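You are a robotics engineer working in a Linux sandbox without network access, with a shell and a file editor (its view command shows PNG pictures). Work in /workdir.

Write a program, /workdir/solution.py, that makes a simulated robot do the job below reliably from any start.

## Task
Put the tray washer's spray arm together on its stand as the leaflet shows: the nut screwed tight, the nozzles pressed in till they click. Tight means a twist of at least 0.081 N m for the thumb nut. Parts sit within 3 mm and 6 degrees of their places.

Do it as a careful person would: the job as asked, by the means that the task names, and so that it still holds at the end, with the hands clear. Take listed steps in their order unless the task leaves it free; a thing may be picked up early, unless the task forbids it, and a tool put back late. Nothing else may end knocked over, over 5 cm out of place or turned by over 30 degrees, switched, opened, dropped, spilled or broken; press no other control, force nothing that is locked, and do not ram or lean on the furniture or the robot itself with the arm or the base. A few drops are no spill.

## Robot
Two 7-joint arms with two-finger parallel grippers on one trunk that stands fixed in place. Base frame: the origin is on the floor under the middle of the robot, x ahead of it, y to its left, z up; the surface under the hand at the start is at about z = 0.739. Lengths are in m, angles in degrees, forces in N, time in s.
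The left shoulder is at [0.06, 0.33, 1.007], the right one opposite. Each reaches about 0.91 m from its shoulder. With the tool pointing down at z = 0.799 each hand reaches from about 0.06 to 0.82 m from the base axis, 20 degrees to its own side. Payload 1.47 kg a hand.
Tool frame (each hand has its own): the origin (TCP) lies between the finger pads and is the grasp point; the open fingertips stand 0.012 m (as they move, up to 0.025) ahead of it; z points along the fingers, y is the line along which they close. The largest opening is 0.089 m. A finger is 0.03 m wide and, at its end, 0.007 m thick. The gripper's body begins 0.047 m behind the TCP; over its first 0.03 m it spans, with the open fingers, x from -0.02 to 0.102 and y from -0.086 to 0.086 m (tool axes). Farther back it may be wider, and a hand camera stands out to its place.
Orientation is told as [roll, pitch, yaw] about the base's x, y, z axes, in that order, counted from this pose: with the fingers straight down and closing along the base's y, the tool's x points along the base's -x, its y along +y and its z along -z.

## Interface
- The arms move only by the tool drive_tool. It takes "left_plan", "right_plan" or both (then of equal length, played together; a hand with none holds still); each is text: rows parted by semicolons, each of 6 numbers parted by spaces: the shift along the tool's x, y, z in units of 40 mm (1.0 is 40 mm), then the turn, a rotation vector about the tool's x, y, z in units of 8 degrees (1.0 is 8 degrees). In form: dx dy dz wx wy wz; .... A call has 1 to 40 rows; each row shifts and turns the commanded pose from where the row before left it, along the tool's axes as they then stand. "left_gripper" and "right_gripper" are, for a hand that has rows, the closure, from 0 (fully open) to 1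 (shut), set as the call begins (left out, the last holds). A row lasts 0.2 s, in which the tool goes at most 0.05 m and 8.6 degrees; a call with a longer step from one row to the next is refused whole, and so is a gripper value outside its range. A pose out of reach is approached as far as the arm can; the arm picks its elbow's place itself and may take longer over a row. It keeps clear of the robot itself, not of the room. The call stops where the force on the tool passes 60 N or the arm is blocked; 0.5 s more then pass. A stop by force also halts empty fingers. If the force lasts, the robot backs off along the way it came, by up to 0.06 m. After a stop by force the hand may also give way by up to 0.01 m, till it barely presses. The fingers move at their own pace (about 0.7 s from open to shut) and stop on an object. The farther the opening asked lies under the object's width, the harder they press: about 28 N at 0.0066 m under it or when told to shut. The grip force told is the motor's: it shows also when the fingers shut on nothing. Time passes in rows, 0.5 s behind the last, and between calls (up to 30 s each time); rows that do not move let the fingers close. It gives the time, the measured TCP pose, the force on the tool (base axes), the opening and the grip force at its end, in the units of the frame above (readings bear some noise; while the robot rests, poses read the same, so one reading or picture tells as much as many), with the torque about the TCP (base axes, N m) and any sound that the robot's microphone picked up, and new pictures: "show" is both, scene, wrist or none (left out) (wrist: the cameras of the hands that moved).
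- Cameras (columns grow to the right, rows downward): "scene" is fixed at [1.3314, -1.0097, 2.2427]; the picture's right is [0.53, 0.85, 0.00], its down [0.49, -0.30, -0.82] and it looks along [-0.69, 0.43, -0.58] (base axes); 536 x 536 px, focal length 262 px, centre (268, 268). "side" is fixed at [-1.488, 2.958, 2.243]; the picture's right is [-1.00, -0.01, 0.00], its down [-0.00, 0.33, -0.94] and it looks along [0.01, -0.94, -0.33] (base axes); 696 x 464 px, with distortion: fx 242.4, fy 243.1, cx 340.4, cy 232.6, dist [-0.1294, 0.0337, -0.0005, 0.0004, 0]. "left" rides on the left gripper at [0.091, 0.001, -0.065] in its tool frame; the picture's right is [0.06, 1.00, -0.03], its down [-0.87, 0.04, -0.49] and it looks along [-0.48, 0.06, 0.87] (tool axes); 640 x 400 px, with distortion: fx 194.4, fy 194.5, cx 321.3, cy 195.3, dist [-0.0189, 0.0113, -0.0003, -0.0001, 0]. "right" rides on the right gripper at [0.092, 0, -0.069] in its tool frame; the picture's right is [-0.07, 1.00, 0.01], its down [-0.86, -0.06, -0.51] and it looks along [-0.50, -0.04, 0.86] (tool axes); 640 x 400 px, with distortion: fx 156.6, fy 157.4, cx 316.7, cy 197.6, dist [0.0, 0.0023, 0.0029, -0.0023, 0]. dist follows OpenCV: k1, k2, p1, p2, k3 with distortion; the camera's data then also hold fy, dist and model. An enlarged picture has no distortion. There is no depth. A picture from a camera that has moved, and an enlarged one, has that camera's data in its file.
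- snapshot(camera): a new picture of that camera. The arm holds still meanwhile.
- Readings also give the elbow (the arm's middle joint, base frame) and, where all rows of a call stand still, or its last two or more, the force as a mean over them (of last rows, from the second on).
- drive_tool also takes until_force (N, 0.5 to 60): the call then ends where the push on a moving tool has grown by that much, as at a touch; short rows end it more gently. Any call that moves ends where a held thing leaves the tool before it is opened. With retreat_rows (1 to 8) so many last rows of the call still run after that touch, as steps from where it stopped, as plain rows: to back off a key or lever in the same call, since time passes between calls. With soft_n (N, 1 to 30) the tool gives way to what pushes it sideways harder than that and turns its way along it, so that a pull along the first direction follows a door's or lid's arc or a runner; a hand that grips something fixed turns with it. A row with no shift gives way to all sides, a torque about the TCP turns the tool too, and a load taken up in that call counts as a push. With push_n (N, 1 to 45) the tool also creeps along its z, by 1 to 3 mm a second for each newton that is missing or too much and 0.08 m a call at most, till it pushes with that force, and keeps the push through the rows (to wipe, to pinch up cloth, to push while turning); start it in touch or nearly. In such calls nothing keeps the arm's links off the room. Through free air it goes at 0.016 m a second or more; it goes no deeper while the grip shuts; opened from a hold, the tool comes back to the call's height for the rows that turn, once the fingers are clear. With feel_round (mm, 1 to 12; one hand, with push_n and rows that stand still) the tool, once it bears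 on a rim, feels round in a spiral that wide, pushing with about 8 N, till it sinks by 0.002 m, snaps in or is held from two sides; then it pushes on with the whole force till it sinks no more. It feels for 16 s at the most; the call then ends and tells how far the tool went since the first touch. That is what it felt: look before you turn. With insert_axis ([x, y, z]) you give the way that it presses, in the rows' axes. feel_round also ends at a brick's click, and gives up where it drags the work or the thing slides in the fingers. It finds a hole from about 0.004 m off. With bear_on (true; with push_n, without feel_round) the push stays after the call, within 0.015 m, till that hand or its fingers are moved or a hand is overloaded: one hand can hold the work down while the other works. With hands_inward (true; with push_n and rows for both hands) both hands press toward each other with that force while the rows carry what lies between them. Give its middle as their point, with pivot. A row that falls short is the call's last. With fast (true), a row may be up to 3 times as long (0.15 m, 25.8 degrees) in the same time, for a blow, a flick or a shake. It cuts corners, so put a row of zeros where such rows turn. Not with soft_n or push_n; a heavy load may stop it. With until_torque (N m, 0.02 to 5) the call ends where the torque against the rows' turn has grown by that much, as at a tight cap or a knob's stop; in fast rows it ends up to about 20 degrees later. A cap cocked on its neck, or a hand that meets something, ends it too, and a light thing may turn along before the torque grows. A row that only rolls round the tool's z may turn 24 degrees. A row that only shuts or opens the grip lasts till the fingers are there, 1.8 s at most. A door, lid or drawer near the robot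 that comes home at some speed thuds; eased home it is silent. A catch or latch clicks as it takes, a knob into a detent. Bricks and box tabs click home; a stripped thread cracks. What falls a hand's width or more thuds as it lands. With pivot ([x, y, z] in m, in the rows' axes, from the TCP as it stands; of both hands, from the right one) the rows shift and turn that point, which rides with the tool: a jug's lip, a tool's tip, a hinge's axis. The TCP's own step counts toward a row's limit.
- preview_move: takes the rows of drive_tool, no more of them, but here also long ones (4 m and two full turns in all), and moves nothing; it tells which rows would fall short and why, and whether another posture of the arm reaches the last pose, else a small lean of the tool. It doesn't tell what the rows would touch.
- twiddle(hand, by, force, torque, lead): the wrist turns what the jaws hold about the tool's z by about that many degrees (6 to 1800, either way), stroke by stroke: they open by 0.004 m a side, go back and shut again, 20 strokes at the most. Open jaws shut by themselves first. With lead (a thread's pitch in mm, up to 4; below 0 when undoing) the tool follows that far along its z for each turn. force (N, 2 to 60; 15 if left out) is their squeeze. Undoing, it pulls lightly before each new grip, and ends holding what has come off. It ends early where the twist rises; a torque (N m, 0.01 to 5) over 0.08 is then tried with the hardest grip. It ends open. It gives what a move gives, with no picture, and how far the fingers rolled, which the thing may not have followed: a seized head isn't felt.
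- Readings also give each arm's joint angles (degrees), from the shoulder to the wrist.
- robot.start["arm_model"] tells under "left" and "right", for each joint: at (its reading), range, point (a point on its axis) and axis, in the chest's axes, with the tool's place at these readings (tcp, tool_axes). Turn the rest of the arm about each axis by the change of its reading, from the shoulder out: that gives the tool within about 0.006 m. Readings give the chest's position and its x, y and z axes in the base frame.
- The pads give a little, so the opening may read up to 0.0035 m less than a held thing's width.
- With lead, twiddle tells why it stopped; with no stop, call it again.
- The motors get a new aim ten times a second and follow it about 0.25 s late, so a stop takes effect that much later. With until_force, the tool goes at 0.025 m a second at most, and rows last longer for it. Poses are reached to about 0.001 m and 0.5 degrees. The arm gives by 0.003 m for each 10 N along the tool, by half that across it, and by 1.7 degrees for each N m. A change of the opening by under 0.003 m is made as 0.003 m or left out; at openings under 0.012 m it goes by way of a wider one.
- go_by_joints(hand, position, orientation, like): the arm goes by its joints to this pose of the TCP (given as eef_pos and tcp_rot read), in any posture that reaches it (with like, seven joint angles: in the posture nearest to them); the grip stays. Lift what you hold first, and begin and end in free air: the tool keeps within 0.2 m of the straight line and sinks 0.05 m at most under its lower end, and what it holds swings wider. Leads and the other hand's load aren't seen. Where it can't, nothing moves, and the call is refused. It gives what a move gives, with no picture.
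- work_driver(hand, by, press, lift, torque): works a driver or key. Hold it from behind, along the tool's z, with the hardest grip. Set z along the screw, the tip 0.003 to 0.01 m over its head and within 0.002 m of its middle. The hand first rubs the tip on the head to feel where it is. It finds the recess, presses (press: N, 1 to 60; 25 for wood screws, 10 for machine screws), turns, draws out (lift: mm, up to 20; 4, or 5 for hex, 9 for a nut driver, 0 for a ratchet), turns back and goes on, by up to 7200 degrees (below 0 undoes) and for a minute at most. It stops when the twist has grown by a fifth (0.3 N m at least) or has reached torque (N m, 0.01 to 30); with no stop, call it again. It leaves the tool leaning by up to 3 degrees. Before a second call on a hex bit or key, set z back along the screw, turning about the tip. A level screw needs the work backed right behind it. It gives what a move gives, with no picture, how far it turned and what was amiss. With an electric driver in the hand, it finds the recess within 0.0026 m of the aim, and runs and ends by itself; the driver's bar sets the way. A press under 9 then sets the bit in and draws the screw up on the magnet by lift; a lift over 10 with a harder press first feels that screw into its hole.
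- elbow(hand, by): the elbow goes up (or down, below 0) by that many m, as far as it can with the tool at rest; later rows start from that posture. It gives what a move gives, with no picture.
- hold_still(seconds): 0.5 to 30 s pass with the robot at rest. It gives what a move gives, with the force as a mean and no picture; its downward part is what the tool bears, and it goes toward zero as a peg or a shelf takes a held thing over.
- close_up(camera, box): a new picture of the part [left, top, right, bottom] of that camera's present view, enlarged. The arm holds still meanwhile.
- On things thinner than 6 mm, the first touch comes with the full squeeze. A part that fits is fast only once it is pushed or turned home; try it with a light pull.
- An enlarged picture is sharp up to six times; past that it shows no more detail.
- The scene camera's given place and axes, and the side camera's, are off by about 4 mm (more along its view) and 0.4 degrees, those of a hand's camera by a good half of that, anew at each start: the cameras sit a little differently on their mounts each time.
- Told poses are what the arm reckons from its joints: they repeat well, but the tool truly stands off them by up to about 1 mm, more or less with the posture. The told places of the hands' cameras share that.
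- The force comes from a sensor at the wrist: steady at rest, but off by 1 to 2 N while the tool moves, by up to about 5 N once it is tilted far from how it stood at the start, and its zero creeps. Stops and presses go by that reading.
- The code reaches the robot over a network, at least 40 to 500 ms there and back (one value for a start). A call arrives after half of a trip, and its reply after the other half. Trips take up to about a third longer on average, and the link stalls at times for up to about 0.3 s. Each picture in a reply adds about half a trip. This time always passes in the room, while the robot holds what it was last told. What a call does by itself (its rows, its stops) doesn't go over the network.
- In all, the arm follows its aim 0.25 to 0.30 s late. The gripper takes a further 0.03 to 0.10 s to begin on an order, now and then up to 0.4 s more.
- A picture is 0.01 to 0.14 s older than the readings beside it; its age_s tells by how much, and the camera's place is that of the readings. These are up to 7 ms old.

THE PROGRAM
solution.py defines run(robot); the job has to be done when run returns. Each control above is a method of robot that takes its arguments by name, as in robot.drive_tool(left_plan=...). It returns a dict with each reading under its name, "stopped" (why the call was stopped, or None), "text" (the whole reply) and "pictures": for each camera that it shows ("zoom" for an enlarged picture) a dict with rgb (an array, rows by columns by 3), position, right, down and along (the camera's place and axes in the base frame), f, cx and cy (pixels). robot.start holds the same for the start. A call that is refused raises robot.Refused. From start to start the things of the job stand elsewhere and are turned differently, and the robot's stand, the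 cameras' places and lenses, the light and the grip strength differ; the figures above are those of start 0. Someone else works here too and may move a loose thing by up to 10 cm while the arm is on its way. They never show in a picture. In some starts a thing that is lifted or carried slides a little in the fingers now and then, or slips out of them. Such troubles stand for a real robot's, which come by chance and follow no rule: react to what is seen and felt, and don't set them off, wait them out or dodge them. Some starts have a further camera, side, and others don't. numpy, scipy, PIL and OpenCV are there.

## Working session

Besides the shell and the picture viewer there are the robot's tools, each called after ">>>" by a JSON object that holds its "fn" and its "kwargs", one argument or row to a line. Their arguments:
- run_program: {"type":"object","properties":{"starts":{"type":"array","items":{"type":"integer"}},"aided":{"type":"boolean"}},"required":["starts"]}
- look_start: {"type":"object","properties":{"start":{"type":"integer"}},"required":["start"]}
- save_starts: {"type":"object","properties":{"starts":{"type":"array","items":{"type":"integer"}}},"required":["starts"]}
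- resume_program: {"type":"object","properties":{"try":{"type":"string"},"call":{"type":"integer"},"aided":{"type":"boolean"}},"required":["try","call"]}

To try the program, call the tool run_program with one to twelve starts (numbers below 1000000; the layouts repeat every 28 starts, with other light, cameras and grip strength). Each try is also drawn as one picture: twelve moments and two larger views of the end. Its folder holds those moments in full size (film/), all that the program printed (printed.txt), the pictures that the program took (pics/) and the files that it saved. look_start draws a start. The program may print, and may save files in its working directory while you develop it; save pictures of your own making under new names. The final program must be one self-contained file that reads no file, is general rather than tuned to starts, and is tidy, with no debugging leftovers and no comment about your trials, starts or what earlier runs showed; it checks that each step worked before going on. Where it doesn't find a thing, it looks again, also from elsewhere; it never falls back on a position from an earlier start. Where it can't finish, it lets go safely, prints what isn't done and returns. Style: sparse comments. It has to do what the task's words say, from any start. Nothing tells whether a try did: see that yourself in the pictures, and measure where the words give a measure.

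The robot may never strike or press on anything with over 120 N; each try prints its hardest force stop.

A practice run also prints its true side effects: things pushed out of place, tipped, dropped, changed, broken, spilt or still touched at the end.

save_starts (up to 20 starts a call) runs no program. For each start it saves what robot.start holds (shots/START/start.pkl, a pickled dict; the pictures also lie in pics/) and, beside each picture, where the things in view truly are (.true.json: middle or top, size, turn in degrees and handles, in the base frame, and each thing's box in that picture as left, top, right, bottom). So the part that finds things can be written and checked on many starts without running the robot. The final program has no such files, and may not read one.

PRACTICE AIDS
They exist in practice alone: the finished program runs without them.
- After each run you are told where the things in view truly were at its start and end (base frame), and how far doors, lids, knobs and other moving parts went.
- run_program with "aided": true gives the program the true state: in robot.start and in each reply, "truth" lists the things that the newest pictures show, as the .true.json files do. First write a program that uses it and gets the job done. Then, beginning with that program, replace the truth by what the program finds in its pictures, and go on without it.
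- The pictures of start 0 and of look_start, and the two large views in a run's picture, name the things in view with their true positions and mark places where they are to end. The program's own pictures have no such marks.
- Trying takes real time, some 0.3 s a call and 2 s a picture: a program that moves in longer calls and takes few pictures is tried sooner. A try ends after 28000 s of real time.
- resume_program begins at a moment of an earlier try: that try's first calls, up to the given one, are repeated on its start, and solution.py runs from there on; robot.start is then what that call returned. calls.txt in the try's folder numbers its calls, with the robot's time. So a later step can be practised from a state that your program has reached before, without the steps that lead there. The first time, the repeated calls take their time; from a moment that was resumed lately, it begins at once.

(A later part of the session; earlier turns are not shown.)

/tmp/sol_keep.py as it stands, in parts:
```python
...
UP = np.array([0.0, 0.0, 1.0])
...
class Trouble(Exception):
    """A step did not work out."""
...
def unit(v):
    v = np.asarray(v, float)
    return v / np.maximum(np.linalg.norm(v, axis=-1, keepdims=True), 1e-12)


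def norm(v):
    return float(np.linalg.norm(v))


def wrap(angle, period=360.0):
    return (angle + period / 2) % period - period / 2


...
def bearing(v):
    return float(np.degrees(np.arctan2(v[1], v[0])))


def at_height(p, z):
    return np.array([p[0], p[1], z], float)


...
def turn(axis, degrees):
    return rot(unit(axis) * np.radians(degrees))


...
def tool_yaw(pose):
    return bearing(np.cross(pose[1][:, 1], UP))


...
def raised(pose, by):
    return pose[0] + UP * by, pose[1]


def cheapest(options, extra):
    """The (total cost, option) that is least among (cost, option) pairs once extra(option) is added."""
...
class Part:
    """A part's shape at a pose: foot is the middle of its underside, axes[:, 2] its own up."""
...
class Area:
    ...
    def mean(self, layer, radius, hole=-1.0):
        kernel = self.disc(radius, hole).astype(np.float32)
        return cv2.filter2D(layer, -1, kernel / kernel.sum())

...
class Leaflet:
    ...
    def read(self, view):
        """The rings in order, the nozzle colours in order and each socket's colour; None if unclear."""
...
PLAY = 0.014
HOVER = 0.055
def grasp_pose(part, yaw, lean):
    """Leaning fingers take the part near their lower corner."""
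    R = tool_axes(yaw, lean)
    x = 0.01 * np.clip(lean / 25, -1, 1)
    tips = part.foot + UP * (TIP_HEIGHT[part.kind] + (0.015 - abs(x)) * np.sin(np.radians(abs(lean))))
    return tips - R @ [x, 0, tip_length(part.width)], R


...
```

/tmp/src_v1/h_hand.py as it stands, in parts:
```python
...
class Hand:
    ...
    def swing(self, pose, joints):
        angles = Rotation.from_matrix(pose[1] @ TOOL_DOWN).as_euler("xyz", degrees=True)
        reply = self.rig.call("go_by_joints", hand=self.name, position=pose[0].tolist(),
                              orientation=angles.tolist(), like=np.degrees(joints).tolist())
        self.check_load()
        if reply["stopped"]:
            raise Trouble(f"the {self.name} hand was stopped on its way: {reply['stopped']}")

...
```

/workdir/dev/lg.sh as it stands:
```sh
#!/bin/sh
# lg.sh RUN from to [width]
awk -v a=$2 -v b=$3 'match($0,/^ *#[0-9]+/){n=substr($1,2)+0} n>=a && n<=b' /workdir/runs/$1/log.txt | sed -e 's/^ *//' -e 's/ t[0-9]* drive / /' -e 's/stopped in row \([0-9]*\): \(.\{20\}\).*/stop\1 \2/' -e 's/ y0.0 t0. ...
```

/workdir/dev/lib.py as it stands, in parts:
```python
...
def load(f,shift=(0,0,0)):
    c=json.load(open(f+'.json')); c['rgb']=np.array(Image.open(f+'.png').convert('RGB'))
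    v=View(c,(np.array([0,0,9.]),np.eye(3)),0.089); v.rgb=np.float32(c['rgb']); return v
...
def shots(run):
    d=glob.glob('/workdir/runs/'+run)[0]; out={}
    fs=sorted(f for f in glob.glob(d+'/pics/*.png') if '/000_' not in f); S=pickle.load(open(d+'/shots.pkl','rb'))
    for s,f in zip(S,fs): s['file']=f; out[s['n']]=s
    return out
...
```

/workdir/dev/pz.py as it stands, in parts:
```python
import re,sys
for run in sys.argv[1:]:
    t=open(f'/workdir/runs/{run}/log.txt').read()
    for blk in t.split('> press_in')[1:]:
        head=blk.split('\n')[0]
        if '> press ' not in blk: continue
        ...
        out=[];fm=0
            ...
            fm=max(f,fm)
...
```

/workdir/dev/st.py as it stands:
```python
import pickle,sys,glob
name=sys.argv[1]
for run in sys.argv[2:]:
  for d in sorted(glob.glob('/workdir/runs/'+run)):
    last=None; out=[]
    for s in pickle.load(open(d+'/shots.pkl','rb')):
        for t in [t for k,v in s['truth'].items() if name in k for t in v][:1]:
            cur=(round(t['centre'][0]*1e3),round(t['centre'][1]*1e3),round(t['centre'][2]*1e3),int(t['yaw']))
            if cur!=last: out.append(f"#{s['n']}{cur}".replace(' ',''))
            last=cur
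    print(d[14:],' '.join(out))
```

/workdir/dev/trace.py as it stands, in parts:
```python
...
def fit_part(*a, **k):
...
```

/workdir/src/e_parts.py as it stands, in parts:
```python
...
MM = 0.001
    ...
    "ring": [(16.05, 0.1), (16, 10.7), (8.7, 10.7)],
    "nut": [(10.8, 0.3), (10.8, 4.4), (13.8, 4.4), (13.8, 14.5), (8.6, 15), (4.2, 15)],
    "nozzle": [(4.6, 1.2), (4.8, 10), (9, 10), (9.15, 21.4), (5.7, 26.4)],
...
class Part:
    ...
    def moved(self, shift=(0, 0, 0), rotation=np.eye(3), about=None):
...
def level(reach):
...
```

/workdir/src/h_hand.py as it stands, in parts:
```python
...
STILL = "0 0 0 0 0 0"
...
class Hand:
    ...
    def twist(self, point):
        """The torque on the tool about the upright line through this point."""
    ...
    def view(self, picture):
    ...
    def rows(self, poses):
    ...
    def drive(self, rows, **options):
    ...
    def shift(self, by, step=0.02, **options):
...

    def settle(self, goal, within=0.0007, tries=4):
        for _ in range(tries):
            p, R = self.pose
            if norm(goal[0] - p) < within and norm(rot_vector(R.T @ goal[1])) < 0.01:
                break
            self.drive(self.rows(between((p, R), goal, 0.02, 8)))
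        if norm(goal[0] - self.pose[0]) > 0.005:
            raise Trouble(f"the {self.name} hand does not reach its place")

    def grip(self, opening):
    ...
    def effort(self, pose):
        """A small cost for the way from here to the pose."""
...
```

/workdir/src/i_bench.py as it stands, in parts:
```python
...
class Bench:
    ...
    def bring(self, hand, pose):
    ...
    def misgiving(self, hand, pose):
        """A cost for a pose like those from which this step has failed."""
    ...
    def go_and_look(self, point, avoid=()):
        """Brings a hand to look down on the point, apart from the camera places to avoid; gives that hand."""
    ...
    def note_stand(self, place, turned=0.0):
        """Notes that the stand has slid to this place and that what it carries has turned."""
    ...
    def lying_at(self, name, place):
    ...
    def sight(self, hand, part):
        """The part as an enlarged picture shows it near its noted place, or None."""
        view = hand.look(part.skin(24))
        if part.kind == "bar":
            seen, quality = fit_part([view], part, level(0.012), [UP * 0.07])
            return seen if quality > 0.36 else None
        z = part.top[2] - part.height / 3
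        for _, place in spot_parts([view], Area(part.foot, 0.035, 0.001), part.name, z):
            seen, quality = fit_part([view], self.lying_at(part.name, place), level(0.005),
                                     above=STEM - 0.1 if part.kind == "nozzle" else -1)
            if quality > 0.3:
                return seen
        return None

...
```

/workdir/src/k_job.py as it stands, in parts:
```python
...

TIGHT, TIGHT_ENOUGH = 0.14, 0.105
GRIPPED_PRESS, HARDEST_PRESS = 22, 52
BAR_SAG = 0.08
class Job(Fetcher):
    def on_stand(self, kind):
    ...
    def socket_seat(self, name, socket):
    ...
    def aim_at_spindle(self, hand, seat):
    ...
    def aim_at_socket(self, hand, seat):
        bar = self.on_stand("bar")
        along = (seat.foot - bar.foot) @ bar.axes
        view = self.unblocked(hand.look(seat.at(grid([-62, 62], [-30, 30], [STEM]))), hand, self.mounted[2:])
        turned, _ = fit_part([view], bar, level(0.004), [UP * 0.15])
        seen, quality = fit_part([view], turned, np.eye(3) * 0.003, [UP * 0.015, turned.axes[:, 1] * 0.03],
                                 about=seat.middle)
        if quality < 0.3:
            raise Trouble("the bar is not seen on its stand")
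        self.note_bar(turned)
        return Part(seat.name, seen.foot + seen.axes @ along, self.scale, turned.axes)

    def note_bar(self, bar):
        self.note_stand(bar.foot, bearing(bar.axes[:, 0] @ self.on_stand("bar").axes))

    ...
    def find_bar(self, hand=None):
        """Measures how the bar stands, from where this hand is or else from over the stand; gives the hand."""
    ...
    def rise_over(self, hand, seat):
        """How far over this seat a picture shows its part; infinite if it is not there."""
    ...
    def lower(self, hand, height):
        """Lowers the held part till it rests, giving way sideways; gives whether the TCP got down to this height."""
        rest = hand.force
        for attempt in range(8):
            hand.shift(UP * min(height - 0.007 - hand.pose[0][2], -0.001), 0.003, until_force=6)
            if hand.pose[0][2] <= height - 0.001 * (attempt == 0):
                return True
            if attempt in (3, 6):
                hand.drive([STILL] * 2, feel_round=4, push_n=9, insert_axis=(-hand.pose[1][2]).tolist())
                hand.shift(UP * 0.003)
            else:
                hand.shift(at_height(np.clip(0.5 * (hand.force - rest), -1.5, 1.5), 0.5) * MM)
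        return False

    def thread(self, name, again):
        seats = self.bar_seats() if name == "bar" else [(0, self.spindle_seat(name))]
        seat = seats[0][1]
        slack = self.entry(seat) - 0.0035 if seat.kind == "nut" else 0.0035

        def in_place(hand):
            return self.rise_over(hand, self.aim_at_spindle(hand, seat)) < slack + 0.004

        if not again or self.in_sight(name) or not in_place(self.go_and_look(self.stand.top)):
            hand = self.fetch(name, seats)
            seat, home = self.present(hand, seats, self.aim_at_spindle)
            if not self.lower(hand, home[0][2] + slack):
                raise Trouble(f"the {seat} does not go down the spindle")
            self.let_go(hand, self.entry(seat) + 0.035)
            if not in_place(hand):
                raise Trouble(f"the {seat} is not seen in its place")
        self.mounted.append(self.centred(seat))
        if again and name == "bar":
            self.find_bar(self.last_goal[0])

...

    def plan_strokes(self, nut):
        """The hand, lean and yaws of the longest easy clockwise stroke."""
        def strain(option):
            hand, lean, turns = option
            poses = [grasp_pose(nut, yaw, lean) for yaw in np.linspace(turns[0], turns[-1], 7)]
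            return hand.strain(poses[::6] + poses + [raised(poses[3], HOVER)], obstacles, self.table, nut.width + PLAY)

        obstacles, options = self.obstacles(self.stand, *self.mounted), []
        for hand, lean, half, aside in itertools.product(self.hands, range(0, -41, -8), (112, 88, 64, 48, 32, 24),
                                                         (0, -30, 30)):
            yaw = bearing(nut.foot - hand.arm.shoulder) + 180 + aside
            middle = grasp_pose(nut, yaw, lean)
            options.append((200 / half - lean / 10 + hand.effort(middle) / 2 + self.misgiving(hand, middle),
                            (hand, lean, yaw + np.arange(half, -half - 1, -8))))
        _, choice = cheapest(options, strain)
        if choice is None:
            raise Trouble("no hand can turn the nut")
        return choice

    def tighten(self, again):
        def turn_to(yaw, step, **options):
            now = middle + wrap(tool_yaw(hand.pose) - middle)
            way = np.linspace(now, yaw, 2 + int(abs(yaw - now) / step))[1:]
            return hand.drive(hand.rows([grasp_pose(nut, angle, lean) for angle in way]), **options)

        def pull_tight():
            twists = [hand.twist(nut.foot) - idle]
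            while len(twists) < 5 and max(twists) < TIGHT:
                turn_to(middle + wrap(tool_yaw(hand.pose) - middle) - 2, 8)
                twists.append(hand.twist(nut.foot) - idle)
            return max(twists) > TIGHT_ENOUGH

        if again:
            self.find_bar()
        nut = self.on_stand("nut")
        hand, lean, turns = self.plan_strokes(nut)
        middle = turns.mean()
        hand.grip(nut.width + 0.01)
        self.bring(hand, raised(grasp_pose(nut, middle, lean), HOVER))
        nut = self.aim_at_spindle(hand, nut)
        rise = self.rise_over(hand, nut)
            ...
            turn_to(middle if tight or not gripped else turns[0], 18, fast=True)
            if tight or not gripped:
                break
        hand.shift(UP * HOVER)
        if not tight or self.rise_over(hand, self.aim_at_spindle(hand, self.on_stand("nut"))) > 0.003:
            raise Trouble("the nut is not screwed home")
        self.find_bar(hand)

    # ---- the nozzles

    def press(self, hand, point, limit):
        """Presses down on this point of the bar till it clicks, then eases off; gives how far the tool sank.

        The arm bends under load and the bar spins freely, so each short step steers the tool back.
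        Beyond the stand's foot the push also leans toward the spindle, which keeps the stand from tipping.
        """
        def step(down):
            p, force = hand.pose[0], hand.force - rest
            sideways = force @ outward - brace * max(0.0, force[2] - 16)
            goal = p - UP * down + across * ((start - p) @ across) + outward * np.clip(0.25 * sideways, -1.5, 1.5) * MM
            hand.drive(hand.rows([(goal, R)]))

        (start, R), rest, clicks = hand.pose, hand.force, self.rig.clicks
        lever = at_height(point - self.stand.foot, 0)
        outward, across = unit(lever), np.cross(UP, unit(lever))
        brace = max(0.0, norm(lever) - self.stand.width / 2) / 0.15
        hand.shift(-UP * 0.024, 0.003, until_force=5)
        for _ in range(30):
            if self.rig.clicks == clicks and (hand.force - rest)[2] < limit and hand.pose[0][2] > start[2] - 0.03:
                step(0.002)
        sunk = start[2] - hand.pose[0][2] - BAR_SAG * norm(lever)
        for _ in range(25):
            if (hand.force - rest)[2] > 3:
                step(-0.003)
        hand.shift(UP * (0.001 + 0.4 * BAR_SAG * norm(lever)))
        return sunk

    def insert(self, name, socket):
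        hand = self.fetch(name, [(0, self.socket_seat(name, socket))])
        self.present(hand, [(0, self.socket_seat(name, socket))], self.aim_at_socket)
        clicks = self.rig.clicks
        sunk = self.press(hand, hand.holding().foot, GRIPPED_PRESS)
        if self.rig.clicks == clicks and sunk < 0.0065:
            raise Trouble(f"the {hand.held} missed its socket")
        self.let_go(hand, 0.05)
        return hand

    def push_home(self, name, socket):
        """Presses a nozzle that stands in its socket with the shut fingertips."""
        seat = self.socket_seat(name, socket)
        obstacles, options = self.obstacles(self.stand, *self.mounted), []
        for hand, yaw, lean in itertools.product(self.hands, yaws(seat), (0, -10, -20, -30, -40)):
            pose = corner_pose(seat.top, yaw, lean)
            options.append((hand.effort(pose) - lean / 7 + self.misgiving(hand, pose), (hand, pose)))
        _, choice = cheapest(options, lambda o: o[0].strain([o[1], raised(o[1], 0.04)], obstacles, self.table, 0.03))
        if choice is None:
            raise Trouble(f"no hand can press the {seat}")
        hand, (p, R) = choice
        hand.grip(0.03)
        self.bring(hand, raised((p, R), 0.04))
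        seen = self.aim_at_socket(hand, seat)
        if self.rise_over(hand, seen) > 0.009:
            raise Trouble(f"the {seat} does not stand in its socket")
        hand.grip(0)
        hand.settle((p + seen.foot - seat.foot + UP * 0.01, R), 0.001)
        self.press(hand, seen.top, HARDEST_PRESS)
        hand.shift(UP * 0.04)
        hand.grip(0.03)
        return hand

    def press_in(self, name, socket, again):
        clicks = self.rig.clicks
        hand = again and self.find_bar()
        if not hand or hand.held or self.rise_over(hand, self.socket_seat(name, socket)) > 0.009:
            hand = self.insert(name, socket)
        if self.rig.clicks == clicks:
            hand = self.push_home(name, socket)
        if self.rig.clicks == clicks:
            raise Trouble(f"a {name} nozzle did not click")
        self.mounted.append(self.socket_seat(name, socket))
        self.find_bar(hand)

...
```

View /workdir/pics/a.png

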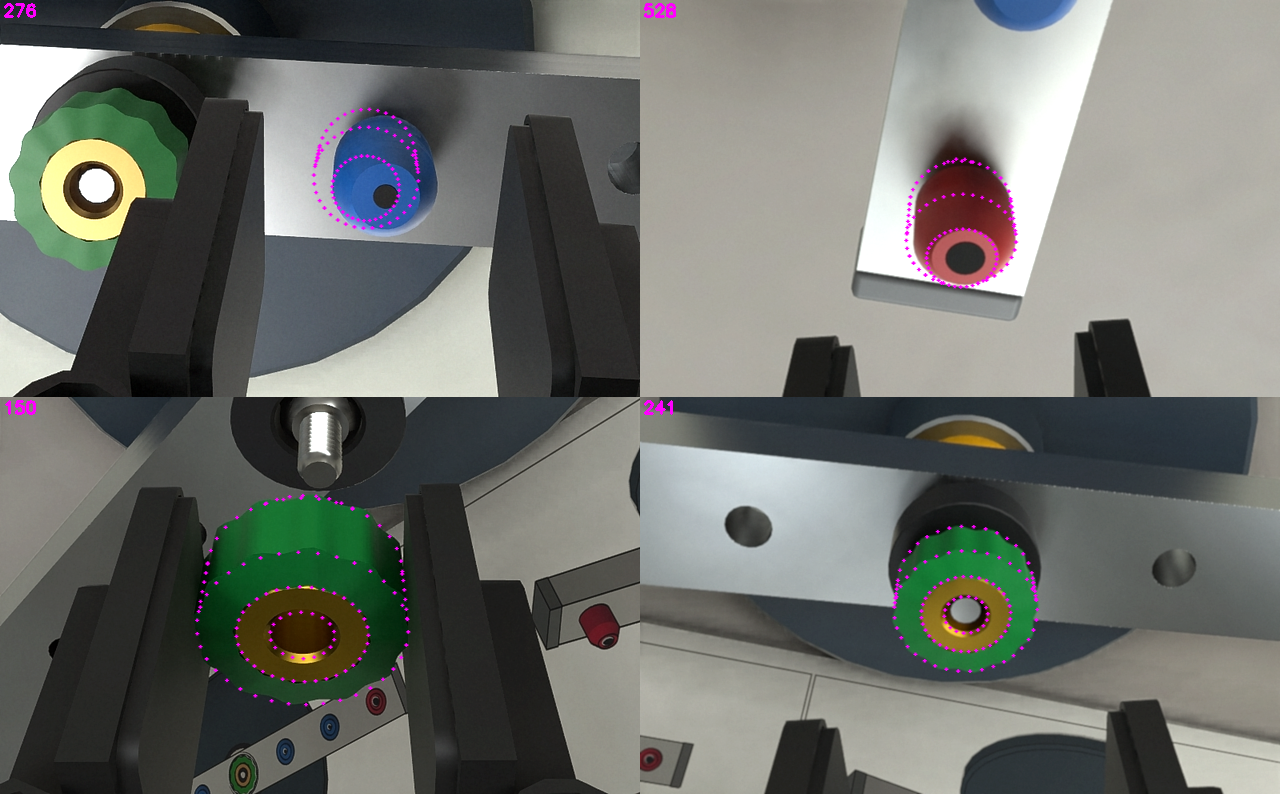

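```bash
cd /workdir
cat > dev/de.py <<'E'
exec(open('/workdir/dev/lib.py').read())
import collections
A=collections.defaultdict(list)
for g in sys.argv[1:]:
  for d in sorted(glob.glob('/workdir/runs/'+g)):
    R=collections.defaultdict(list); S=pickle.load(open(d+'/shots.pkl','rb')); ts=None
    NM={'yellow':'yellow bearing ring','black':'black bearing ring','green':'thumb nut','red':'red nozzle','blue':'blue nozzle','bar':'spray arm','stand':'spindle stand'}
    for s in S:
        if 'spray arm' in s['truth']: ts=s['truth']['spray arm'][0]['size'][0]/.34
        if not s['fits'] or s['scale']==1: continue
        f=max(s['fits'],key=lambda f:f[4]); p=Part(*f[:4]); T=s['truth'].get(NM[p.name])
        if not T or f[4]<.35: continue
        t=min(T,key=lambda t:norm(p.middle-t['centre'])); e=p.middle-t['centre']
        if norm(e)>.006: continue
        ray=p.middle-s['pic']['position']; held=norm(p.middle-s['pose'][0])<.035
        if held or p.kind in('stand','bar'): R[p.kind+('H' if held else '')].append(e@unit(ray)/norm(ray)*100)
    if not ts: continue
    b=(S[-1]['scale']/ts-1)*100
    print(d[14:],'scale%+.1f%%'%b,' '.join(f'{k}:{np.median(v):+.1f}({np.std(v):.1f})' for k,v in sorted(R.items())))
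    for k,v in R.items(): A[k].append((np.median(v),np.median(v)-b))
    A['scale'].append((b,0))
print({k:(np.mean(v,0).round(2).tolist(),np.std(v,0).round(2).tolist()) for k,v in A.items()})
E
python3 dev/de.py '02[236]*'
```

```text
022_start1 scale-0.0% bar:+1.9(0.7) barH:+1.6(0.3) nozzleH:-1.2(0.5) nutH:-1.4(0.4) ringH:-0.8(0.3) stand:+0.1(0.2)
022_start34 scale-0.9% bar:-0.4(0.6) barH:+0.8(0.5) nutH:-0.7(0.2) ringH:-1.5(0.3) stand:-0.3(0.2)
022_start39 scale-0.7% bar:+0.9(1.1) barH:-0.1(0.1) nozzleH:-2.3(0.4) nutH:-1.9(0.2) ringH:-1.3(0.4) stand:-0.6(0.2)
022_start44 scale-1.1% bar:-1.4(0.0) barH:+1.3(0.0) ringH:-0.6(0.1) stand:+0.3(0.0)
023_start34 scale-0.8% bar:-0.3(0.3) barH:-0.5(0.1) nozzleH:-0.3(0.4) nutH:+1.7(0.2) ringH:-0.0(0.5) stand:-0.2(0.3)
023_start39 scale-0.4% bar:-0.2(0.6) barH:-0.6(0.0) nozzleH:+0.2(0.4) nutH:+1.0(0.3) ringH:+0.3(0.2) stand:-0.0(1.0)
023_start44 scale-0.5% bar:+0.8(0.2) barH:+1.0(0.2) nutH:+2.3(0.2) ringH:+0.2(0.6) stand:+0.7(1.1)
026_start34 scale-0.4% bar:+0.1(0.7) barH:+0.6(0.2) nozzleH:+0.4(0.6) nutH:+2.1(0.1) ringH:+0.4(0.4) stand:+0.1(0.2)
026_start44 scale-0.1% bar:+1.3(0.7) barH:+1.4(0.3) nozzleH:+1.4(0.5) nutH:+2.7(0.3) ringH:+0.5(0.6) stand:+1.3(0.3)
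{'ringH': ([-0.3, 0.25], [0.72, 0.65]), 'stand': ([0.14, 0.69], [0.53, 0.47]), 'bar': ([0.29, 0.84], [0.95, 0.69]), 'barH': ([0.61, 1.16], [0.77, 0.76]), 'nutH': ([0.71, 1.19], [1.7, 1.66]), 'nozzleH': ([-0.29, 0.12], [1.17, 1.08]), 'scale': ([-0.55, 0.0], [0.35, 0.0])}
```

```bash
cd /workdir && python3 - <<'E'
import pickle,glob
for d in ['023_start39','022_start1','022_start39','026_start34']:
    S=pickle.load(open(f'runs/{d}/shots.pkl','rb')); o={}
    for s in S[-8:]:
        for k,v in s['truth'].items():
            for t in v:
                if 'nozzle' in k and t['centre'][2]>.8: o[round(t['centre'][1]/.02)]=(t['centre'][2],t['tilt'])
    print(d,[o[k] for k in sorted(o)])
E
dev/lg.sh 026_start34 618 631 | grep -v "^fit"
```

```text
023_start39 [(0.821, 1), (0.821, 1), (0.821, 0), (0.821, 0), (0.822, 0), (0.822, 0), (0.821, 0), (0.821, 1), (0.821, 2)]
022_start1 [(0.817, 0), (0.817, 0), (0.818, 0), (0.818, 0), (0.817, 0), (0.817, 0), (0.818, 2)]
022_start39 [(0.822, 2), (0.821, 0), (0.821, 0), (0.821, 0), (0.821, 0), (0.821, 3)]
026_start34 [(0.846, 1), (0.819, 0), (0.819, 0), (0.82, 0), (0.82, 0)]
#618 t770 go_by r  p[579.8 -299.8 1150.4] r[0 10 -40] F[-0.2 -1 -0.1] w88.8 T-0.04 
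#619 snapshot r
#620 t771 go_by r  p[580.2 -299.7 1150.4] r[0 -20 -40] F[-0.2 -0.7 0.1] w88.8 T0.04 
#621 snapshot r
#622 close_up r
#623 t776 go_by r  p[580.2 -299.7 1150.6] r[-0 -10 145] F[-0.1 -0.7 -0.1] w88.8 T-0.04 
#624 snapshot r
#625 t778 go_by r  p[580.4 -300 1151] r[0 -10 85] F[-0.4 -0.6 0.1] w88.8 T-0.02 
#626 snapshot r
= survey (10) 
> take_stock (10) . .
> go_and_look [1.037 0.637 0.7755]
!! go_and_look Trouble('no hand reaches a place to look from')
> back_off 
> press_in red 143 True
> find_bar 
> go_and_look [0.5706 -0.067 0.8407]
#627 t781 go_by l  p[519.6 551 1120] r[-0 -0 -155] F[0.4 0.5 -0.6] w88.8 T0.01 
#628 t784 go_by r  p[570.9 -67.9 925.7] r[0 -0 120] F[-0.1 -0.9 0] w88.8 T-0.01 
= go_and_look right 
> aim_at_spindle right <bar [570.6 -67 806.2] y106.7 t0.0 err[0.6 -1 -0.8] tt0>
#629 close_up r
= aim_at_spindle <bar [570.4 -67 805.3] y106.7 t0.0 err[0.4 -1 -1.7] tt0> 
> sight_bar right <bar [570.4 -67 805.3] y106.7 t0.0 err[0.4 -1 -1.7] tt0>
#630 close_up r
= sight_bar <bar [570.6 -67.2 806.9] y106.7 t0.0 err[0.6 -1.2 -0.1] tt0> 
= find_bar right 
> rise_over right <red [528.5 73.4 818.9] y106.7 t0.0>
#631 close_up r
= rise_over inf 
> insert red 143
> fetch red ((0, <red [528.5 73.4 818.9] y106.7 t0.0>))
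> go_and_look [1.037 0.637 0.7755]
!! go_and_look Trouble('no hand reaches a place to look from')
> back_off 
> press_in red 143 True
> find_bar 
> go_and_look [0.5706 -0.0672 0.8407]
```

```bash
cd /workdir && grep -n "plan_strokes (" runs/026_start44/log.txt; dev/lg.sh 026_start44 126 140 | grep "^#"; echo; dev/lg.sh 026_start44 212 224 | grep "^#"; dev/lg.sh 026_start34 214 221
```

```text
278: = plan_strokes (left, -16, .) 
#126 l until_force=6 p[738.2 30.5 855.5] r[0 10 150] F[0 0.1 0.3] w28.0 T0.02 stop4 the force on the too
#127 l gripper=0.528 p[738.8 29.3 855.4] r[0 10 150] F[-0.5 0.3 -0.1] w42.4 T0.01 
#128 l  p[738.7 29.3 903.6] r[0 10 150] F[-0.4 0.2 -0.4] w42.4 T0.01 
#129 close_up l
#130 close_up l
#131 l gripper=0.572 p[739 29.3 904] r[0 10 150] F[-0.6 0.4 -0.3] w38.4 T0.01 
#132 t161 go_by l  p[739 30.1 905.3] r[0 16 156] F[-0.5 0.3 -0.5] w38.4 T0.0 
#133 close_up l
#134 close_up l
#135 l  p[738.4 31 878.8] r[0 16 156] F[-0.4 0.3 0.1] w38.4 T0.0 
#136 l  p[738.7 30.9 880.5] r[0 16 156] F[-0.3 0.2 0.1] w38.4 T0.01 
#137 l  p[738.7 30.9 850.3] r[0 16 156] F[-0.3 0.2 -0.1] w38.4 T0.02 
#138 l gripper=1 p[738.7 30.5 850.5] r[0 16 156] F[-0.9 -0.9 -0.3] w28.4 T0.01 
#139 l until_torque=0.08 p[739.1 30.8 850.3] r[0 16 108] F[-1.5 -2.1 -0.3] w28.4 T0.04 
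#140 l gripper=0.572 p[739.6 32.1 850.2] r[0 16 108] F[-0.5 0.1 -0.5] w38.0 T0.03 

#212 l gripper=0.572 p[739.6 31.8 850] r[0 16 108] F[-0.7 0.3 -0.7] w38.4 T0.03 
#213 l fast=True p[738.7 31.1 850.7] r[0 16 -156] F[-0.8 0.4 -0.1] w38.4 T-0.03 
#214 l gripper=1 p[738.9 30.1 850.8] r[0 16 -156] F[0.5 -1.6 -0.1] w28.4 T-0.04 
#215 l until_torque=0.08 p[738.9 30.5 850.6] r[0 16 168] F[-0.7 0.3 0.6] w28.4 T-0.1 stop7 the torque grew by t
#216 l  p[738.9 30.5 850.6] r[-0 16 167] F[-0.4 -0.3 1.7] w28.4 T0.07 
#217 l  p[738.9 30.5 850.6] r[-0 16 165] F[-0.4 -0.3 2] w28.0 T0.09 
#218 l  p[738.8 30.6 850.6] r[-0 16 163] F[1.9 -1 2.4] w28.0 T0.07 
#219 l  p[738.8 30.9 850.4] r[0 16 161] F[1.4 -1 2] w28.0 T0.07 
#220 l gripper=0.572 p[737.9 31.2 848.6] r[0 16 161] F[-0.4 0.4 -0.2] w38.4 T0.0 
#221 l fast=True p[739 29.8 850.3] r[0 16 156] F[-1.5 0.3 -0.3] w38.4 T0.01 
#222 l  p[738.3 30.2 905.1] r[0 16 156] F[-0.5 0.4 0] w38.4 T0.0 
#223 close_up l
#224 close_up l
#214 l until_torque=0.08 p[570.9 -69.4 854] r[0 -0 30] F[0.9 -1.2 -4.5] w28.4 T0.02 
#215 l gripper=0.571 p[570.8 -69.2 851.8] r[-0 -0 30] F[-0.1 0.1 -0.4] w38.4 T0.0 
#216 l fast=True p[571.2 -69.1 859.8] r[0 0 -106] F[0.1 0.3 -0.8] w38.4 T0.0 
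#217 l gripper=1 p[570.8 -68.4 859.9] r[0 0 -106] F[-0.6 1.5 -0.1] w28.8 T0.02 
#218 l until_torque=0.08 p[570.5 -69.6 859.3] r[0 0 30] F[-4.1 3.4 4.5] w28.8 T0.02 
#219 l gripper=0.571 p[570.4 -69.6 859.2] r[0 0 30] F[0 0.5 -0.7] w38.0 T0.0 
#220 l fast=True p[571.8 -69.7 852.1] r[0 0 -106] F[0.1 0.3 -0.6] w38.0 T0.01 
#221 l gripper=1 p[571 -69.2 852.4] r[-0 0 -106] F[-4.2 1.9 1.2] w28.4 T0.0 
```

```bash
cd /workdir && python3 - <<'E'
p='src/e_parts.py'; s=open(p).read()
s=s.replace('[(10.8, 0.3), (10.8, 4.4), (13.8, 4.4), (13.8, 14.5), (8.6, 15), (4.2, 15)]','[(10.7, 0.3), (10.7, 4.5), (13.6, 4.5), (13.6, 14.5), (8.45, 15), (4.2, 15)]')
open(p,'w').write(s)

p='src/i_bench.py'; s=open(p).read()
s=s.replace("fit_part([view], self.lying_at(part.name, place), level(0.005),","fit_part([view], part.moved(at_height(place - part.foot, 0)), level(0.005),")
open(p,'w').write(s)

p='src/k_job.py'; s=open(p).read()
s=s.replace("self.note_stand(bar.foot, bearing(","self.note_stand(self.stand.foot, bearing(").replace("fit_part([view], bar, level(0.004), [UP * 0.15])","fit_part([view], bar, level(0.003), [UP * 0.15])")
a=s.index('        rest = hand.force\n        for attempt in range(8):'); b=s.index('    def thread(self')
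s=s[:a]+'''        rest = hand.force
        for _ in range(4):
            hand.shift(UP * min(height - 0.007 - hand.pose[0][2], -0.001), 0.003, until_force=6)
            if hand.pose[0][2] <= height:
                return True
            for _ in range(3):
                hand.shift(at_height(np.clip(0.3 * (hand.force - rest), -1, 1), -2) * MM)
            if (hand.force - rest)[2] > 4 and hand.pose[0][2] > height:
                hand.drive([STILL] * 2, feel_round=4, push_n=9, insert_axis=(-hand.pose[1][2]).tolist())
            hand.shift(UP * max(0.0, (hand.force - rest)[2]) * 0.6 * MM)
        return False

'''+s[b:]
a=s.index('    def plan_strokes(self'); b=s.index('    # ---- the nozzles')
s=s[:a]+'''    def plan_strokes(self, nut):
        """The hand, lean, middle yaw and span of the longest easy stroke round the nut."""
        def strain(option):
            hand, lean, middle, span = option
            poses = [grasp_pose(nut, middle + span * k / 6, lean) for k in (3, -3, 2, -2, 1, -1, 0)]
            return hand.strain(poses + [raised(poses[-1], HOVER)], obstacles, self.table, nut.width + PLAY)

        obstacles, options = self.obstacles(self.stand, *self.mounted), []
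        for hand, lean, span, aside in itertools.product(self.hands, range(0, -41, -6), (220, 180, 130, 96, 72, 48),
                                                         (0, -30, 30)):
            yaw = bearing(nut.foot - hand.arm.shoulder) + 180 + aside
            pose = grasp_pose(nut, yaw, lean)
            options.append((400 / span - lean / 10 + hand.effort(pose) / 2 + self.misgiving(hand, pose),
                            (hand, lean, yaw, span)))
        _, choice = cheapest(options, strain)
        if choice is None:
            raise Trouble("no hand can turn the nut")
        return choice

    def stroke(self, hand, nut, span, idle):
        """Grips the nut, turns it clockwise till it binds and on in small steps; gives the twist that it bore."""
        hand.grip(0)
        if abs(hand.opening - nut.width) > 0.005:
            hand.grip(nut.width + 0.01)
            raise Trouble("the fingers missed the nut")
        twists = [idle]
        if not span or hand.swing(nut.foot, -span, 7.5, until_torque=0.08)["stopped"]:
            for count in range(12):
                hand.swing(nut.foot, -2, 2)
                twists.append(hand.twist(nut.foot))
                last = np.array(twists[-3:]) - idle
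                if last[-1] > 1.6 * TIGHT or last.min() > 1.2 * TIGHT or count > 2 and last.max() < 0.025:
                    break
        hand.grip(nut.width + 0.01)
        return max(twists) - hand.twist(nut.foot)

    def tighten(self, again):
        if again:
            self.find_bar()
        nut = self.on_stand("nut")
        hand, lean, middle, span = self.plan_strokes(nut)
        hand.grip(nut.width + 0.01)
        self.bring(hand, raised(grasp_pose(nut, middle, lean), HOVER))
        nut = self.aim_at_spindle(hand, nut)
        rise = self.rise_over(hand, nut)
        if rise == np.inf:
            raise Trouble("the nut is not seen on the spindle")
        for height in (0.03, 0):
            hand.settle(raised(grasp_pose(nut, middle, lean), height), 0.001)
        idle = hand.twist(nut.foot)
        tight = rise < 0.003 and self.stroke(hand, nut, 0, idle) > TIGHT
        for _ in range(3600 // span):
            if not tight:
                hand.swing(nut.foot, span / 2 - wrap(tool_yaw(hand.pose) - middle), 18, fast=True)
                hand.settle(grasp_pose(nut, middle + span / 2, lean), 0.0015, tries=2)
                tight = self.stroke(hand, nut, span, idle) > TIGHT
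        hand.swing(nut.foot, wrap(middle - tool_yaw(hand.pose)), 8)
        hand.shift(UP * HOVER)
        if not tight or self.rise_over(hand, self.aim_at_spindle(hand, self.on_stand("nut"))) > 0.003:
            raise Trouble("the nut is not screwed home")
        self.find_bar(hand)

'''+s[b:]
s=s.replace('''        for _ in range(30):
            if self.rig.clicks == clicks and (hand.force - rest)[2] < limit and hand.pose[0][2] > start[2] - 0.03:
                step(0.002)''','''        for _ in range(30):
            if self.rig.clicks == clicks and (hand.force - rest)[2] < limit and hand.pose[0][2] > start[2] - 0.03:
                step(0.003)''').replace('''        for _ in range(25):
            if (hand.force - rest)[2] > 3:
                step(-0.003)''','''        for _ in range(25):
            if (hand.force - rest)[2] > 4:
                step(-0.004)''')
s=s.replace('''        seen = self.aim_at_socket(hand, seat)
        if self.rise_over(hand, seen) > 0.009:
            raise Trouble(f"the {seat} does not stand in its socket")
        hand.grip(0)
        hand.settle((p + seen.foot - seat.foot + UP * 0.01, R), 0.001)''','''        seen = self.sight_nozzle(hand, seat)
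        if not seen:
            raise Trouble(f"the {seat} does not stand in its socket")
        hand.grip(0)
        hand.settle((p + seen.foot - seat.foot + UP * 0.006, R), 0.001)''')
s=s.replace('''    def insert(self, name, socket):''','''    def sight_nozzle(self, hand, seat):
        seen = self.sight(hand, seat.moved(UP * 0.004))
        return seen if seen and norm((seen.foot - seat.foot)[:2]) < 0.009 else None

    def insert(self, name, socket):''')
s=s.replace('''        hand = again and self.find_bar()
        if not hand or hand.held or self.rise_over(hand, self.socket_seat(name, socket)) > 0.009:
            hand = self.insert(name, socket)''','''        empty = not again or self.find_bar().held
        seat = self.socket_seat(name, socket)
        if empty or not self.sight_nozzle(self.go_and_look(seat.top), seat):
            hand = self.insert(name, socket)''')
s=s.replace("TIGHT, TIGHT_ENOUGH = 0.14, 0.105","TIGHT = 0.105").replace("GRIPPED_PRESS, HARDEST_PRESS = 22, 52","GRIPPED_PRESS, HARDEST_PRESS = 21, 52")
open(p,'w').write(s)

p='src/h_hand.py'; s=open(p).read()
s=s.replace('''    def settle(self, goal''','''    def swing(self, point, degrees, step, **options):
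        """Turns the tool about the upright line through this point."""
        p, R = self.pose
        turns = [turn(UP, angle) for angle in np.linspace(0, degrees, 2 + int(abs(degrees) / step - 0.01))[1:]]
        return self.drive(self.rows([(point + T @ (p - point), T @ R) for T in turns]), **options)

    def settle(self, goal''')
open(p,'w').write(s)
E
./build.sh dev/trace.py
```

```text
1849 solution.py
```

>>> {"fn": "run_program", "kwargs": {
  "starts": [44,34,3,0,27,4],
  "aided": true
}}

```text
start 44: the program ran to its end; ended at 637 s after 555 calls; force stops 0; side effects: none; picture: runs/027_start44/film.png
truly, at the start (base frame, m): spindle stand middle [0.739, 0.03, 0.786], turned -93.0 degrees; yellow bearing ring middle [0.753, 0.309, 0.742], turned -105.0 degrees; black bearing ring middle [0.699, -0.26, 0.742], turned -118.0 degrees; spray arm middle [0.537, 0.162, 0.746], turned -111.0 degrees; red nozzle middle [0.597, -0.266, 0.757], turned -162.0 degrees; blue nozzle middle [0.598, -0.152, 0.757], turned 179.0 degrees; blue nozzle middle [0.621, -0.222, 0.757], turned -14.0 degrees; blue nozzle middle [0.645, -0.178, 0.757], turned 152.0 degrees; blue nozzle middle [0.55, -0.24, 0.757], turned 115.0 degrees; red nozzle middle [0.574, -0.196, 0.757], turned -78.0 degrees; thumb nut middle [0.77, 0.238, 0.744], turned -89.0 degrees; nozzle holder middle [0.597, -0.209, 0.745], turned -119.0 degrees
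truly, at the end (base frame, m): spindle stand middle [0.739, 0.03, 0.786], turned -93.0 degrees; yellow bearing ring middle [0.739, 0.03, 0.785], turned -51.0 degrees; black bearing ring middle [0.739, 0.03, 0.815], turned -72.0 degrees; spray arm middle [0.738, 0.03, 0.8], turned 104.0 degrees; red nozzle middle [0.597, -0.266, 0.757], turned -162.0 degrees; blue nozzle middle [0.752, -0.018, 0.818], turned -127.0 degrees; blue nozzle middle [0.621, -0.222, 0.757], turned -14.0 degrees; blue nozzle middle [0.645, -0.178, 0.757], turned 152.0 degrees; blue nozzle middle [0.55, -0.24, 0.757], turned 115.0 degrees; red nozzle middle [0.574, -0.196, 0.757], turned -78.0 degrees; thumb nut middle [0.739, 0.03, 0.829], turned -129.0 degrees
#305 a blue nozzle did not click
#355 a blue nozzle did not click
#406 a blue nozzle did not click
#455 a blue nozzle did not click
#504 a blue nozzle did not click
#554 a blue nozzle did not click
Stopped: a blue nozzle did not click. Not done: pressing in a blue nozzle, pressing in a blue nozzle, pressing in a blue nozzle, pressing in a blue nozzle, pressing in a red nozzle, pressing in a red nozzle, trying the nut once more.

start 34: the program ran to its end; ended at 674 s after 561 calls; force stops 0; side effects: none; picture: runs/027_start34/film.png
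truly, at the start (base frame, m): spindle stand middle [0.572, -0.069, 0.792], turned 88.0 degrees; yellow bearing ring middle [0.609, -0.175, 0.748], turned -24.0 degrees; black bearing ring middle [0.501, -0.302, 0.748], turned 75.0 degrees; spray arm middle [0.874, -0.127, 0.753], turned 103.0 degrees; red nozzle middle [0.609, 0.128, 0.763], turned 88.0 degrees; blue nozzle middle [0.665, 0.177, 0.763], turned 137.0 degrees; blue nozzle middle [0.662, 0.076, 0.763], turned 37.0 degrees; blue nozzle middle [0.607, 0.078, 0.763], turned 133.0 degrees; blue nozzle middle [0.663, 0.126, 0.763], turned -50.0 degrees; red nozzle middle [0.611, 0.179, 0.763], turned -137.0 degrees; thumb nut middle [0.503, 0.205, 0.75], turned 99.0 degrees; leaflet middle [0.386, -0.068, 0.872], turned 100.0 degrees; descaling basin middle [0.369, 0.421, 0.784], turned 131.0 degrees; nozzle holder middle [0.636, 0.127, 0.751], turned 88.0 degrees
truly, at the end (base frame, m): spindle stand middle [0.573, -0.069, 0.792], turned 88.0 degrees; black bearing ring middle [0.573, -0.069, 0.822], turned 114.0 degrees; spray arm middle [0.572, -0.069, 0.807], turned 109.0 degrees; red nozzle middle [0.62, -0.207, 0.819], turned 108.0 degrees; blue nozzle middle [0.541, 0.022, 0.819], turned 79.0 degrees; blue nozzle middle [0.588, -0.115, 0.82], turned 58.0 degrees; blue nozzle middle [0.604, -0.161, 0.819], turned -176.0 degrees; blue nozzle middle [0.557, -0.024, 0.82], turned -33.0 degrees; red nozzle middle [0.525, 0.068, 0.819], turned 166.0 degrees; thumb nut middle [0.573, -0.069, 0.836], turned 145.0 degrees; descaling basin middle [0.369, 0.421, 0.784], turned 131.0 degrees; citric acid box middle [0.314, -0.521, 0.768], turned 80.0 degrees
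The spray arm is assembled.

start 3: the program ran to its end; ended at 559 s after 246 calls; force stops 0; side effects: none; picture: runs/027_start3/film.png
truly, at the start (base frame, m): spindle stand middle [0.717, -0.049, 0.788], turned -69.0 degrees; black bearing ring middle [0.705, 0.153, 0.744], turned -84.0 degrees; yellow bearing ring middle [0.71, -0.235, 0.744], turned -61.0 degrees; spray arm middle [0.483, 0.135, 0.748], turned -89.0 degrees; red nozzle middle [0.588, -0.198, 0.759], turned 164.0 degrees; blue nozzle middle [0.557, -0.264, 0.759], turned 73.0 degrees; blue nozzle middle [0.607, -0.244, 0.759], turned 131.0 degrees; blue nozzle middle [0.569, -0.151, 0.759], turned -171.0 degrees; blue nozzle middle [0.519, -0.171, 0.759], turned 24.0 degrees; red nozzle middle [0.538, -0.218, 0.759], turned 72.0 degrees; thumb nut middle [0.684, 0.241, 0.746], turned -61.0 degrees; nozzle holder middle [0.563, -0.208, 0.747], turned -68.0 degrees
truly, at the end (base frame, m): spindle stand middle [0.717, -0.049, 0.788], turned -69.0 degrees; black bearing ring middle [0.718, -0.049, 0.787], turned -89.0 degrees; yellow bearing ring middle [0.71, -0.235, 0.744], turned -61.0 degrees; spray arm middle [0.535, 0.054, 0.748], turned -86.0 degrees; red nozzle middle [0.588, -0.198, 0.759], turned 164.0 degrees; blue nozzle middle [0.557, -0.264, 0.759], turned 73.0 degrees; blue nozzle middle [0.607, -0.244, 0.759], turned 131.0 degrees; blue nozzle middle [0.569, -0.151, 0.759], turned -171.0 degrees; blue nozzle middle [0.519, -0.171, 0.759], turned 24.0 degrees; red nozzle middle [0.538, -0.218, 0.759], turned 72.0 degrees; thumb nut middle [0.684, 0.241, 0.746], turned -61.0 degrees
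#65 the bar has left the fingers
#99 the fingers missed the bar
#143 the bar does not go down the spindle
#175 the bar does not go down the spindle
#205 the bar does not go down the spindle
#238 the bar does not go down the spindle
Stopped: the bar does not go down the spindle. Not done: putting on the bar, putting on the yellow ring, putting on the green nut, screwing the nut tight, pressing in a blue nozzle, pressing in a blue nozzle, pressing in a blue nozzle, pressing in a blue nozzle, pressing in a red nozzle, pressing in a red nozzle, trying the nut once more.

start 0: the program ran to its end; ended at 649 s after 436 calls; force stops 0; side effects: none; picture: runs/027_start0/film.png
truly, at the start (base frame, m): spindle stand middle [0.709, 0.075, 0.787], turned -90.0 degrees; black bearing ring middle [0.878, 0.375, 0.744], turned -89.0 degrees; yellow bearing ring middle [0.766, 0.298, 0.744], turned -95.0 degrees; spray arm middle [0.523, 0.222, 0.749], turned -81.0 degrees; red nozzle middle [0.557, -0.27, 0.759], turned 68.0 degrees; blue nozzle middle [0.545, -0.172, 0.759], turned 56.0 degrees; blue nozzle middle [0.604, -0.215, 0.759], turned 38.0 degrees; blue nozzle middle [0.598, -0.166, 0.759], turned 164.0 degrees; blue nozzle middle [0.551, -0.221, 0.759], turned -100.0 degrees; red nozzle middle [0.61, -0.263, 0.759], turned -74.0 degrees; thumb nut middle [0.75, -0.086, 0.747], turned -99.0 degrees; nozzle holder middle [0.578, -0.218, 0.748], turned -83.0 degrees
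truly, at the end (base frame, m): spindle stand middle [0.709, 0.075, 0.787], turned -90.0 degrees; black bearing ring middle [0.71, 0.075, 0.787], turned -56.0 degrees; yellow bearing ring middle [0.71, 0.075, 0.816], turned -106.0 degrees; spray arm middle [0.71, 0.075, 0.802], turned 145.0 degrees; red nozzle middle [0.557, -0.27, 0.759], turned 68.0 degrees; blue nozzle middle [0.748, 0.048, 0.814], turned 145.0 degrees; blue nozzle middle [0.632, 0.129, 0.814], turned 4.0 degrees; blue nozzle middle [0.671, 0.102, 0.814], turned -157.0 degrees; blue nozzle middle [0.787, 0.021, 0.814], turned -45.0 degrees; red nozzle middle [0.523, 0.222, 0.752], turned 10.0 degrees; thumb nut middle [0.709, 0.075, 0.83], turned -97.0 degrees
#61 the black ring is not seen in its place
#229 the blue nozzle missed its socket
#239 the blue nozzle has to be gripped anew
#384 the bar is not seen on its stand
#393 the bar is not seen on its stand
#402 the bar is not seen on its stand
#411 the bar is not seen on its stand
#419 the bar is not seen on its stand
#428 the bar is not seen on its stand
Stopped: the bar is not seen on its stand. Not done: pressing in a red nozzle, pressing in a red nozzle, trying the nut once more.

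start 27: the program ran to its end; ended at 115 s after 84 calls; force stops 0; side effects: none; picture: runs/027_start27/film.png
truly, at the start (base frame, m): spindle stand middle [0.687, -0.005, 0.797], turned -83.0 degrees; black bearing ring middle [0.792, 0.299, 0.753], turned -119.0 degrees; yellow bearing ring middle [0.731, 0.197, 0.753], turned -126.0 degrees; spray arm middle [0.614, 0.309, 0.758], turned -94.0 degrees; red nozzle middle [0.643, -0.2, 0.768], turned 174.0 degrees; blue nozzle middle [0.552, -0.131, 0.768], turned 171.0 degrees; blue nozzle middle [0.622, -0.154, 0.768], turned -26.0 degrees; blue nozzle middle [0.601, -0.108, 0.768], turned 88.0 degrees; blue nozzle middle [0.573, -0.176, 0.768], turned 64.0 degrees; red nozzle middle [0.594, -0.222, 0.768], turned 170.0 degrees; thumb nut middle [0.76, -0.182, 0.756], turned -109.0 degrees; nozzle holder middle [0.597, -0.165, 0.757], turned -66.0 degrees
truly, at the end (base frame, m): spindle stand middle [0.687, -0.005, 0.797], turned -83.0 degrees; black bearing ring middle [0.792, 0.299, 0.753], turned -119.0 degrees; yellow bearing ring middle [0.731, 0.197, 0.753], turned -126.0 degrees; spray arm middle [0.614, 0.309, 0.758], turned -94.0 degrees; red nozzle middle [0.643, -0.2, 0.768], turned 174.0 degrees; blue nozzle middle [0.552, -0.131, 0.768], turned 171.0 degrees; blue nozzle middle [0.622, -0.154, 0.768], turned -26.0 degrees; blue nozzle middle [0.601, -0.108, 0.768], turned 88.0 degrees; blue nozzle middle [0.573, -0.176, 0.768], turned 64.0 degrees; red nozzle middle [0.594, -0.222, 0.768], turned 170.0 degrees; thumb nut middle [0.76, -0.182, 0.756], turned -109.0 degrees
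#82 no hand reaches a place to look from
#82 no hand reaches a place to look from
#82 no hand reaches a place to look from
#82 no hand reaches a place to look from
#82 no hand reaches a place to look from
#82 no hand reaches a place to look from
Stopped: no hand reaches a place to look from. Not done: putting on the black ring, putting on the bar, putting on the yellow ring, putting on the green nut, screwing the nut tight, pressing in a blue nozzle, pressing in a blue nozzle, pressing in a blue nozzle, pressing in a blue nozzle, pressing in a red nozzle, pressing in a red nozzle, trying the nut once more.

start 4: the program ran to its end; ended at 526 s after 219 calls; force stops 0; side effects: none; picture: runs/027_start4/film.png
truly, at the start (base frame, m): spindle stand middle [0.652, 0.0, 0.796], turned 81.0 degrees; yellow bearing ring middle [0.652, -0.304, 0.753], turned 35.0 degrees; black bearing ring middle [0.558, -0.26, 0.753], turned 81.0 degrees; spray arm middle [0.794, -0.283, 0.758], turned 84.0 degrees; red nozzle middle [0.678, 0.218, 0.768], turned 4.0 degrees; blue nozzle middle [0.744, 0.25, 0.768], turned 114.0 degrees; blue nozzle middle [0.693, 0.266, 0.768], turned 19.0 degrees; blue nozzle middle [0.664, 0.171, 0.768], turned 126.0 degrees; blue nozzle middle [0.73, 0.203, 0.768], turned -21.0 degrees; red nozzle middle [0.715, 0.155, 0.768], turned -90.0 degrees; thumb nut middle [0.566, 0.128, 0.755], turned 98.0 degrees; leaflet middle [0.405, 0.083, 0.883], turned 84.0 degrees; citric acid box middle [0.345, -0.497, 0.772], turned 119.0 degrees
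truly, at the end (base frame, m): spindle stand middle [0.651, -0.001, 0.796], turned 81.0 degrees; yellow bearing ring middle [0.651, -0.001, 0.796], turned 65.0 degrees; black bearing ring middle [0.558, -0.26, 0.753], turned 81.0 degrees; spray arm middle [0.765, -0.275, 0.758], turned 65.0 degrees; red nozzle middle [0.678, 0.218, 0.768], turned 4.0 degrees; blue nozzle middle [0.744, 0.25, 0.768], turned 114.0 degrees; blue nozzle middle [0.693, 0.266, 0.768], turned 19.0 degrees; blue nozzle middle [0.664, 0.171, 0.768], turned 126.0 degrees; blue nozzle middle [0.73, 0.203, 0.768], turned -21.0 degrees; red nozzle middle [0.715, 0.155, 0.768], turned -90.0 degrees; thumb nut middle [0.566, 0.128, 0.755], turned 98.0 degrees; descaling basin middle [0.522, 0.48, 0.79], turned 82.0 degrees; citric acid box middle [0.345, -0.497, 0.772], turned 119.0 degrees
#109 the bar does not go down the spindle
#139 the bar does not go down the spindle
#173 the bar does not go down the spindle
#203 the bar does not go down the spindle
#208 the stand is not where it was
#212 the stand is not where it was
Stopped: the stand is not where it was. Not done: putting on the bar, putting on the black ring, putting on the green nut, screwing the nut tight, pressing in a blue nozzle, pressing in a blue nozzle, pressing in a blue nozzle, pressing in a blue nozzle, pressing in a red nozzle, pressing in a red nozzle, trying the nut once more.
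```

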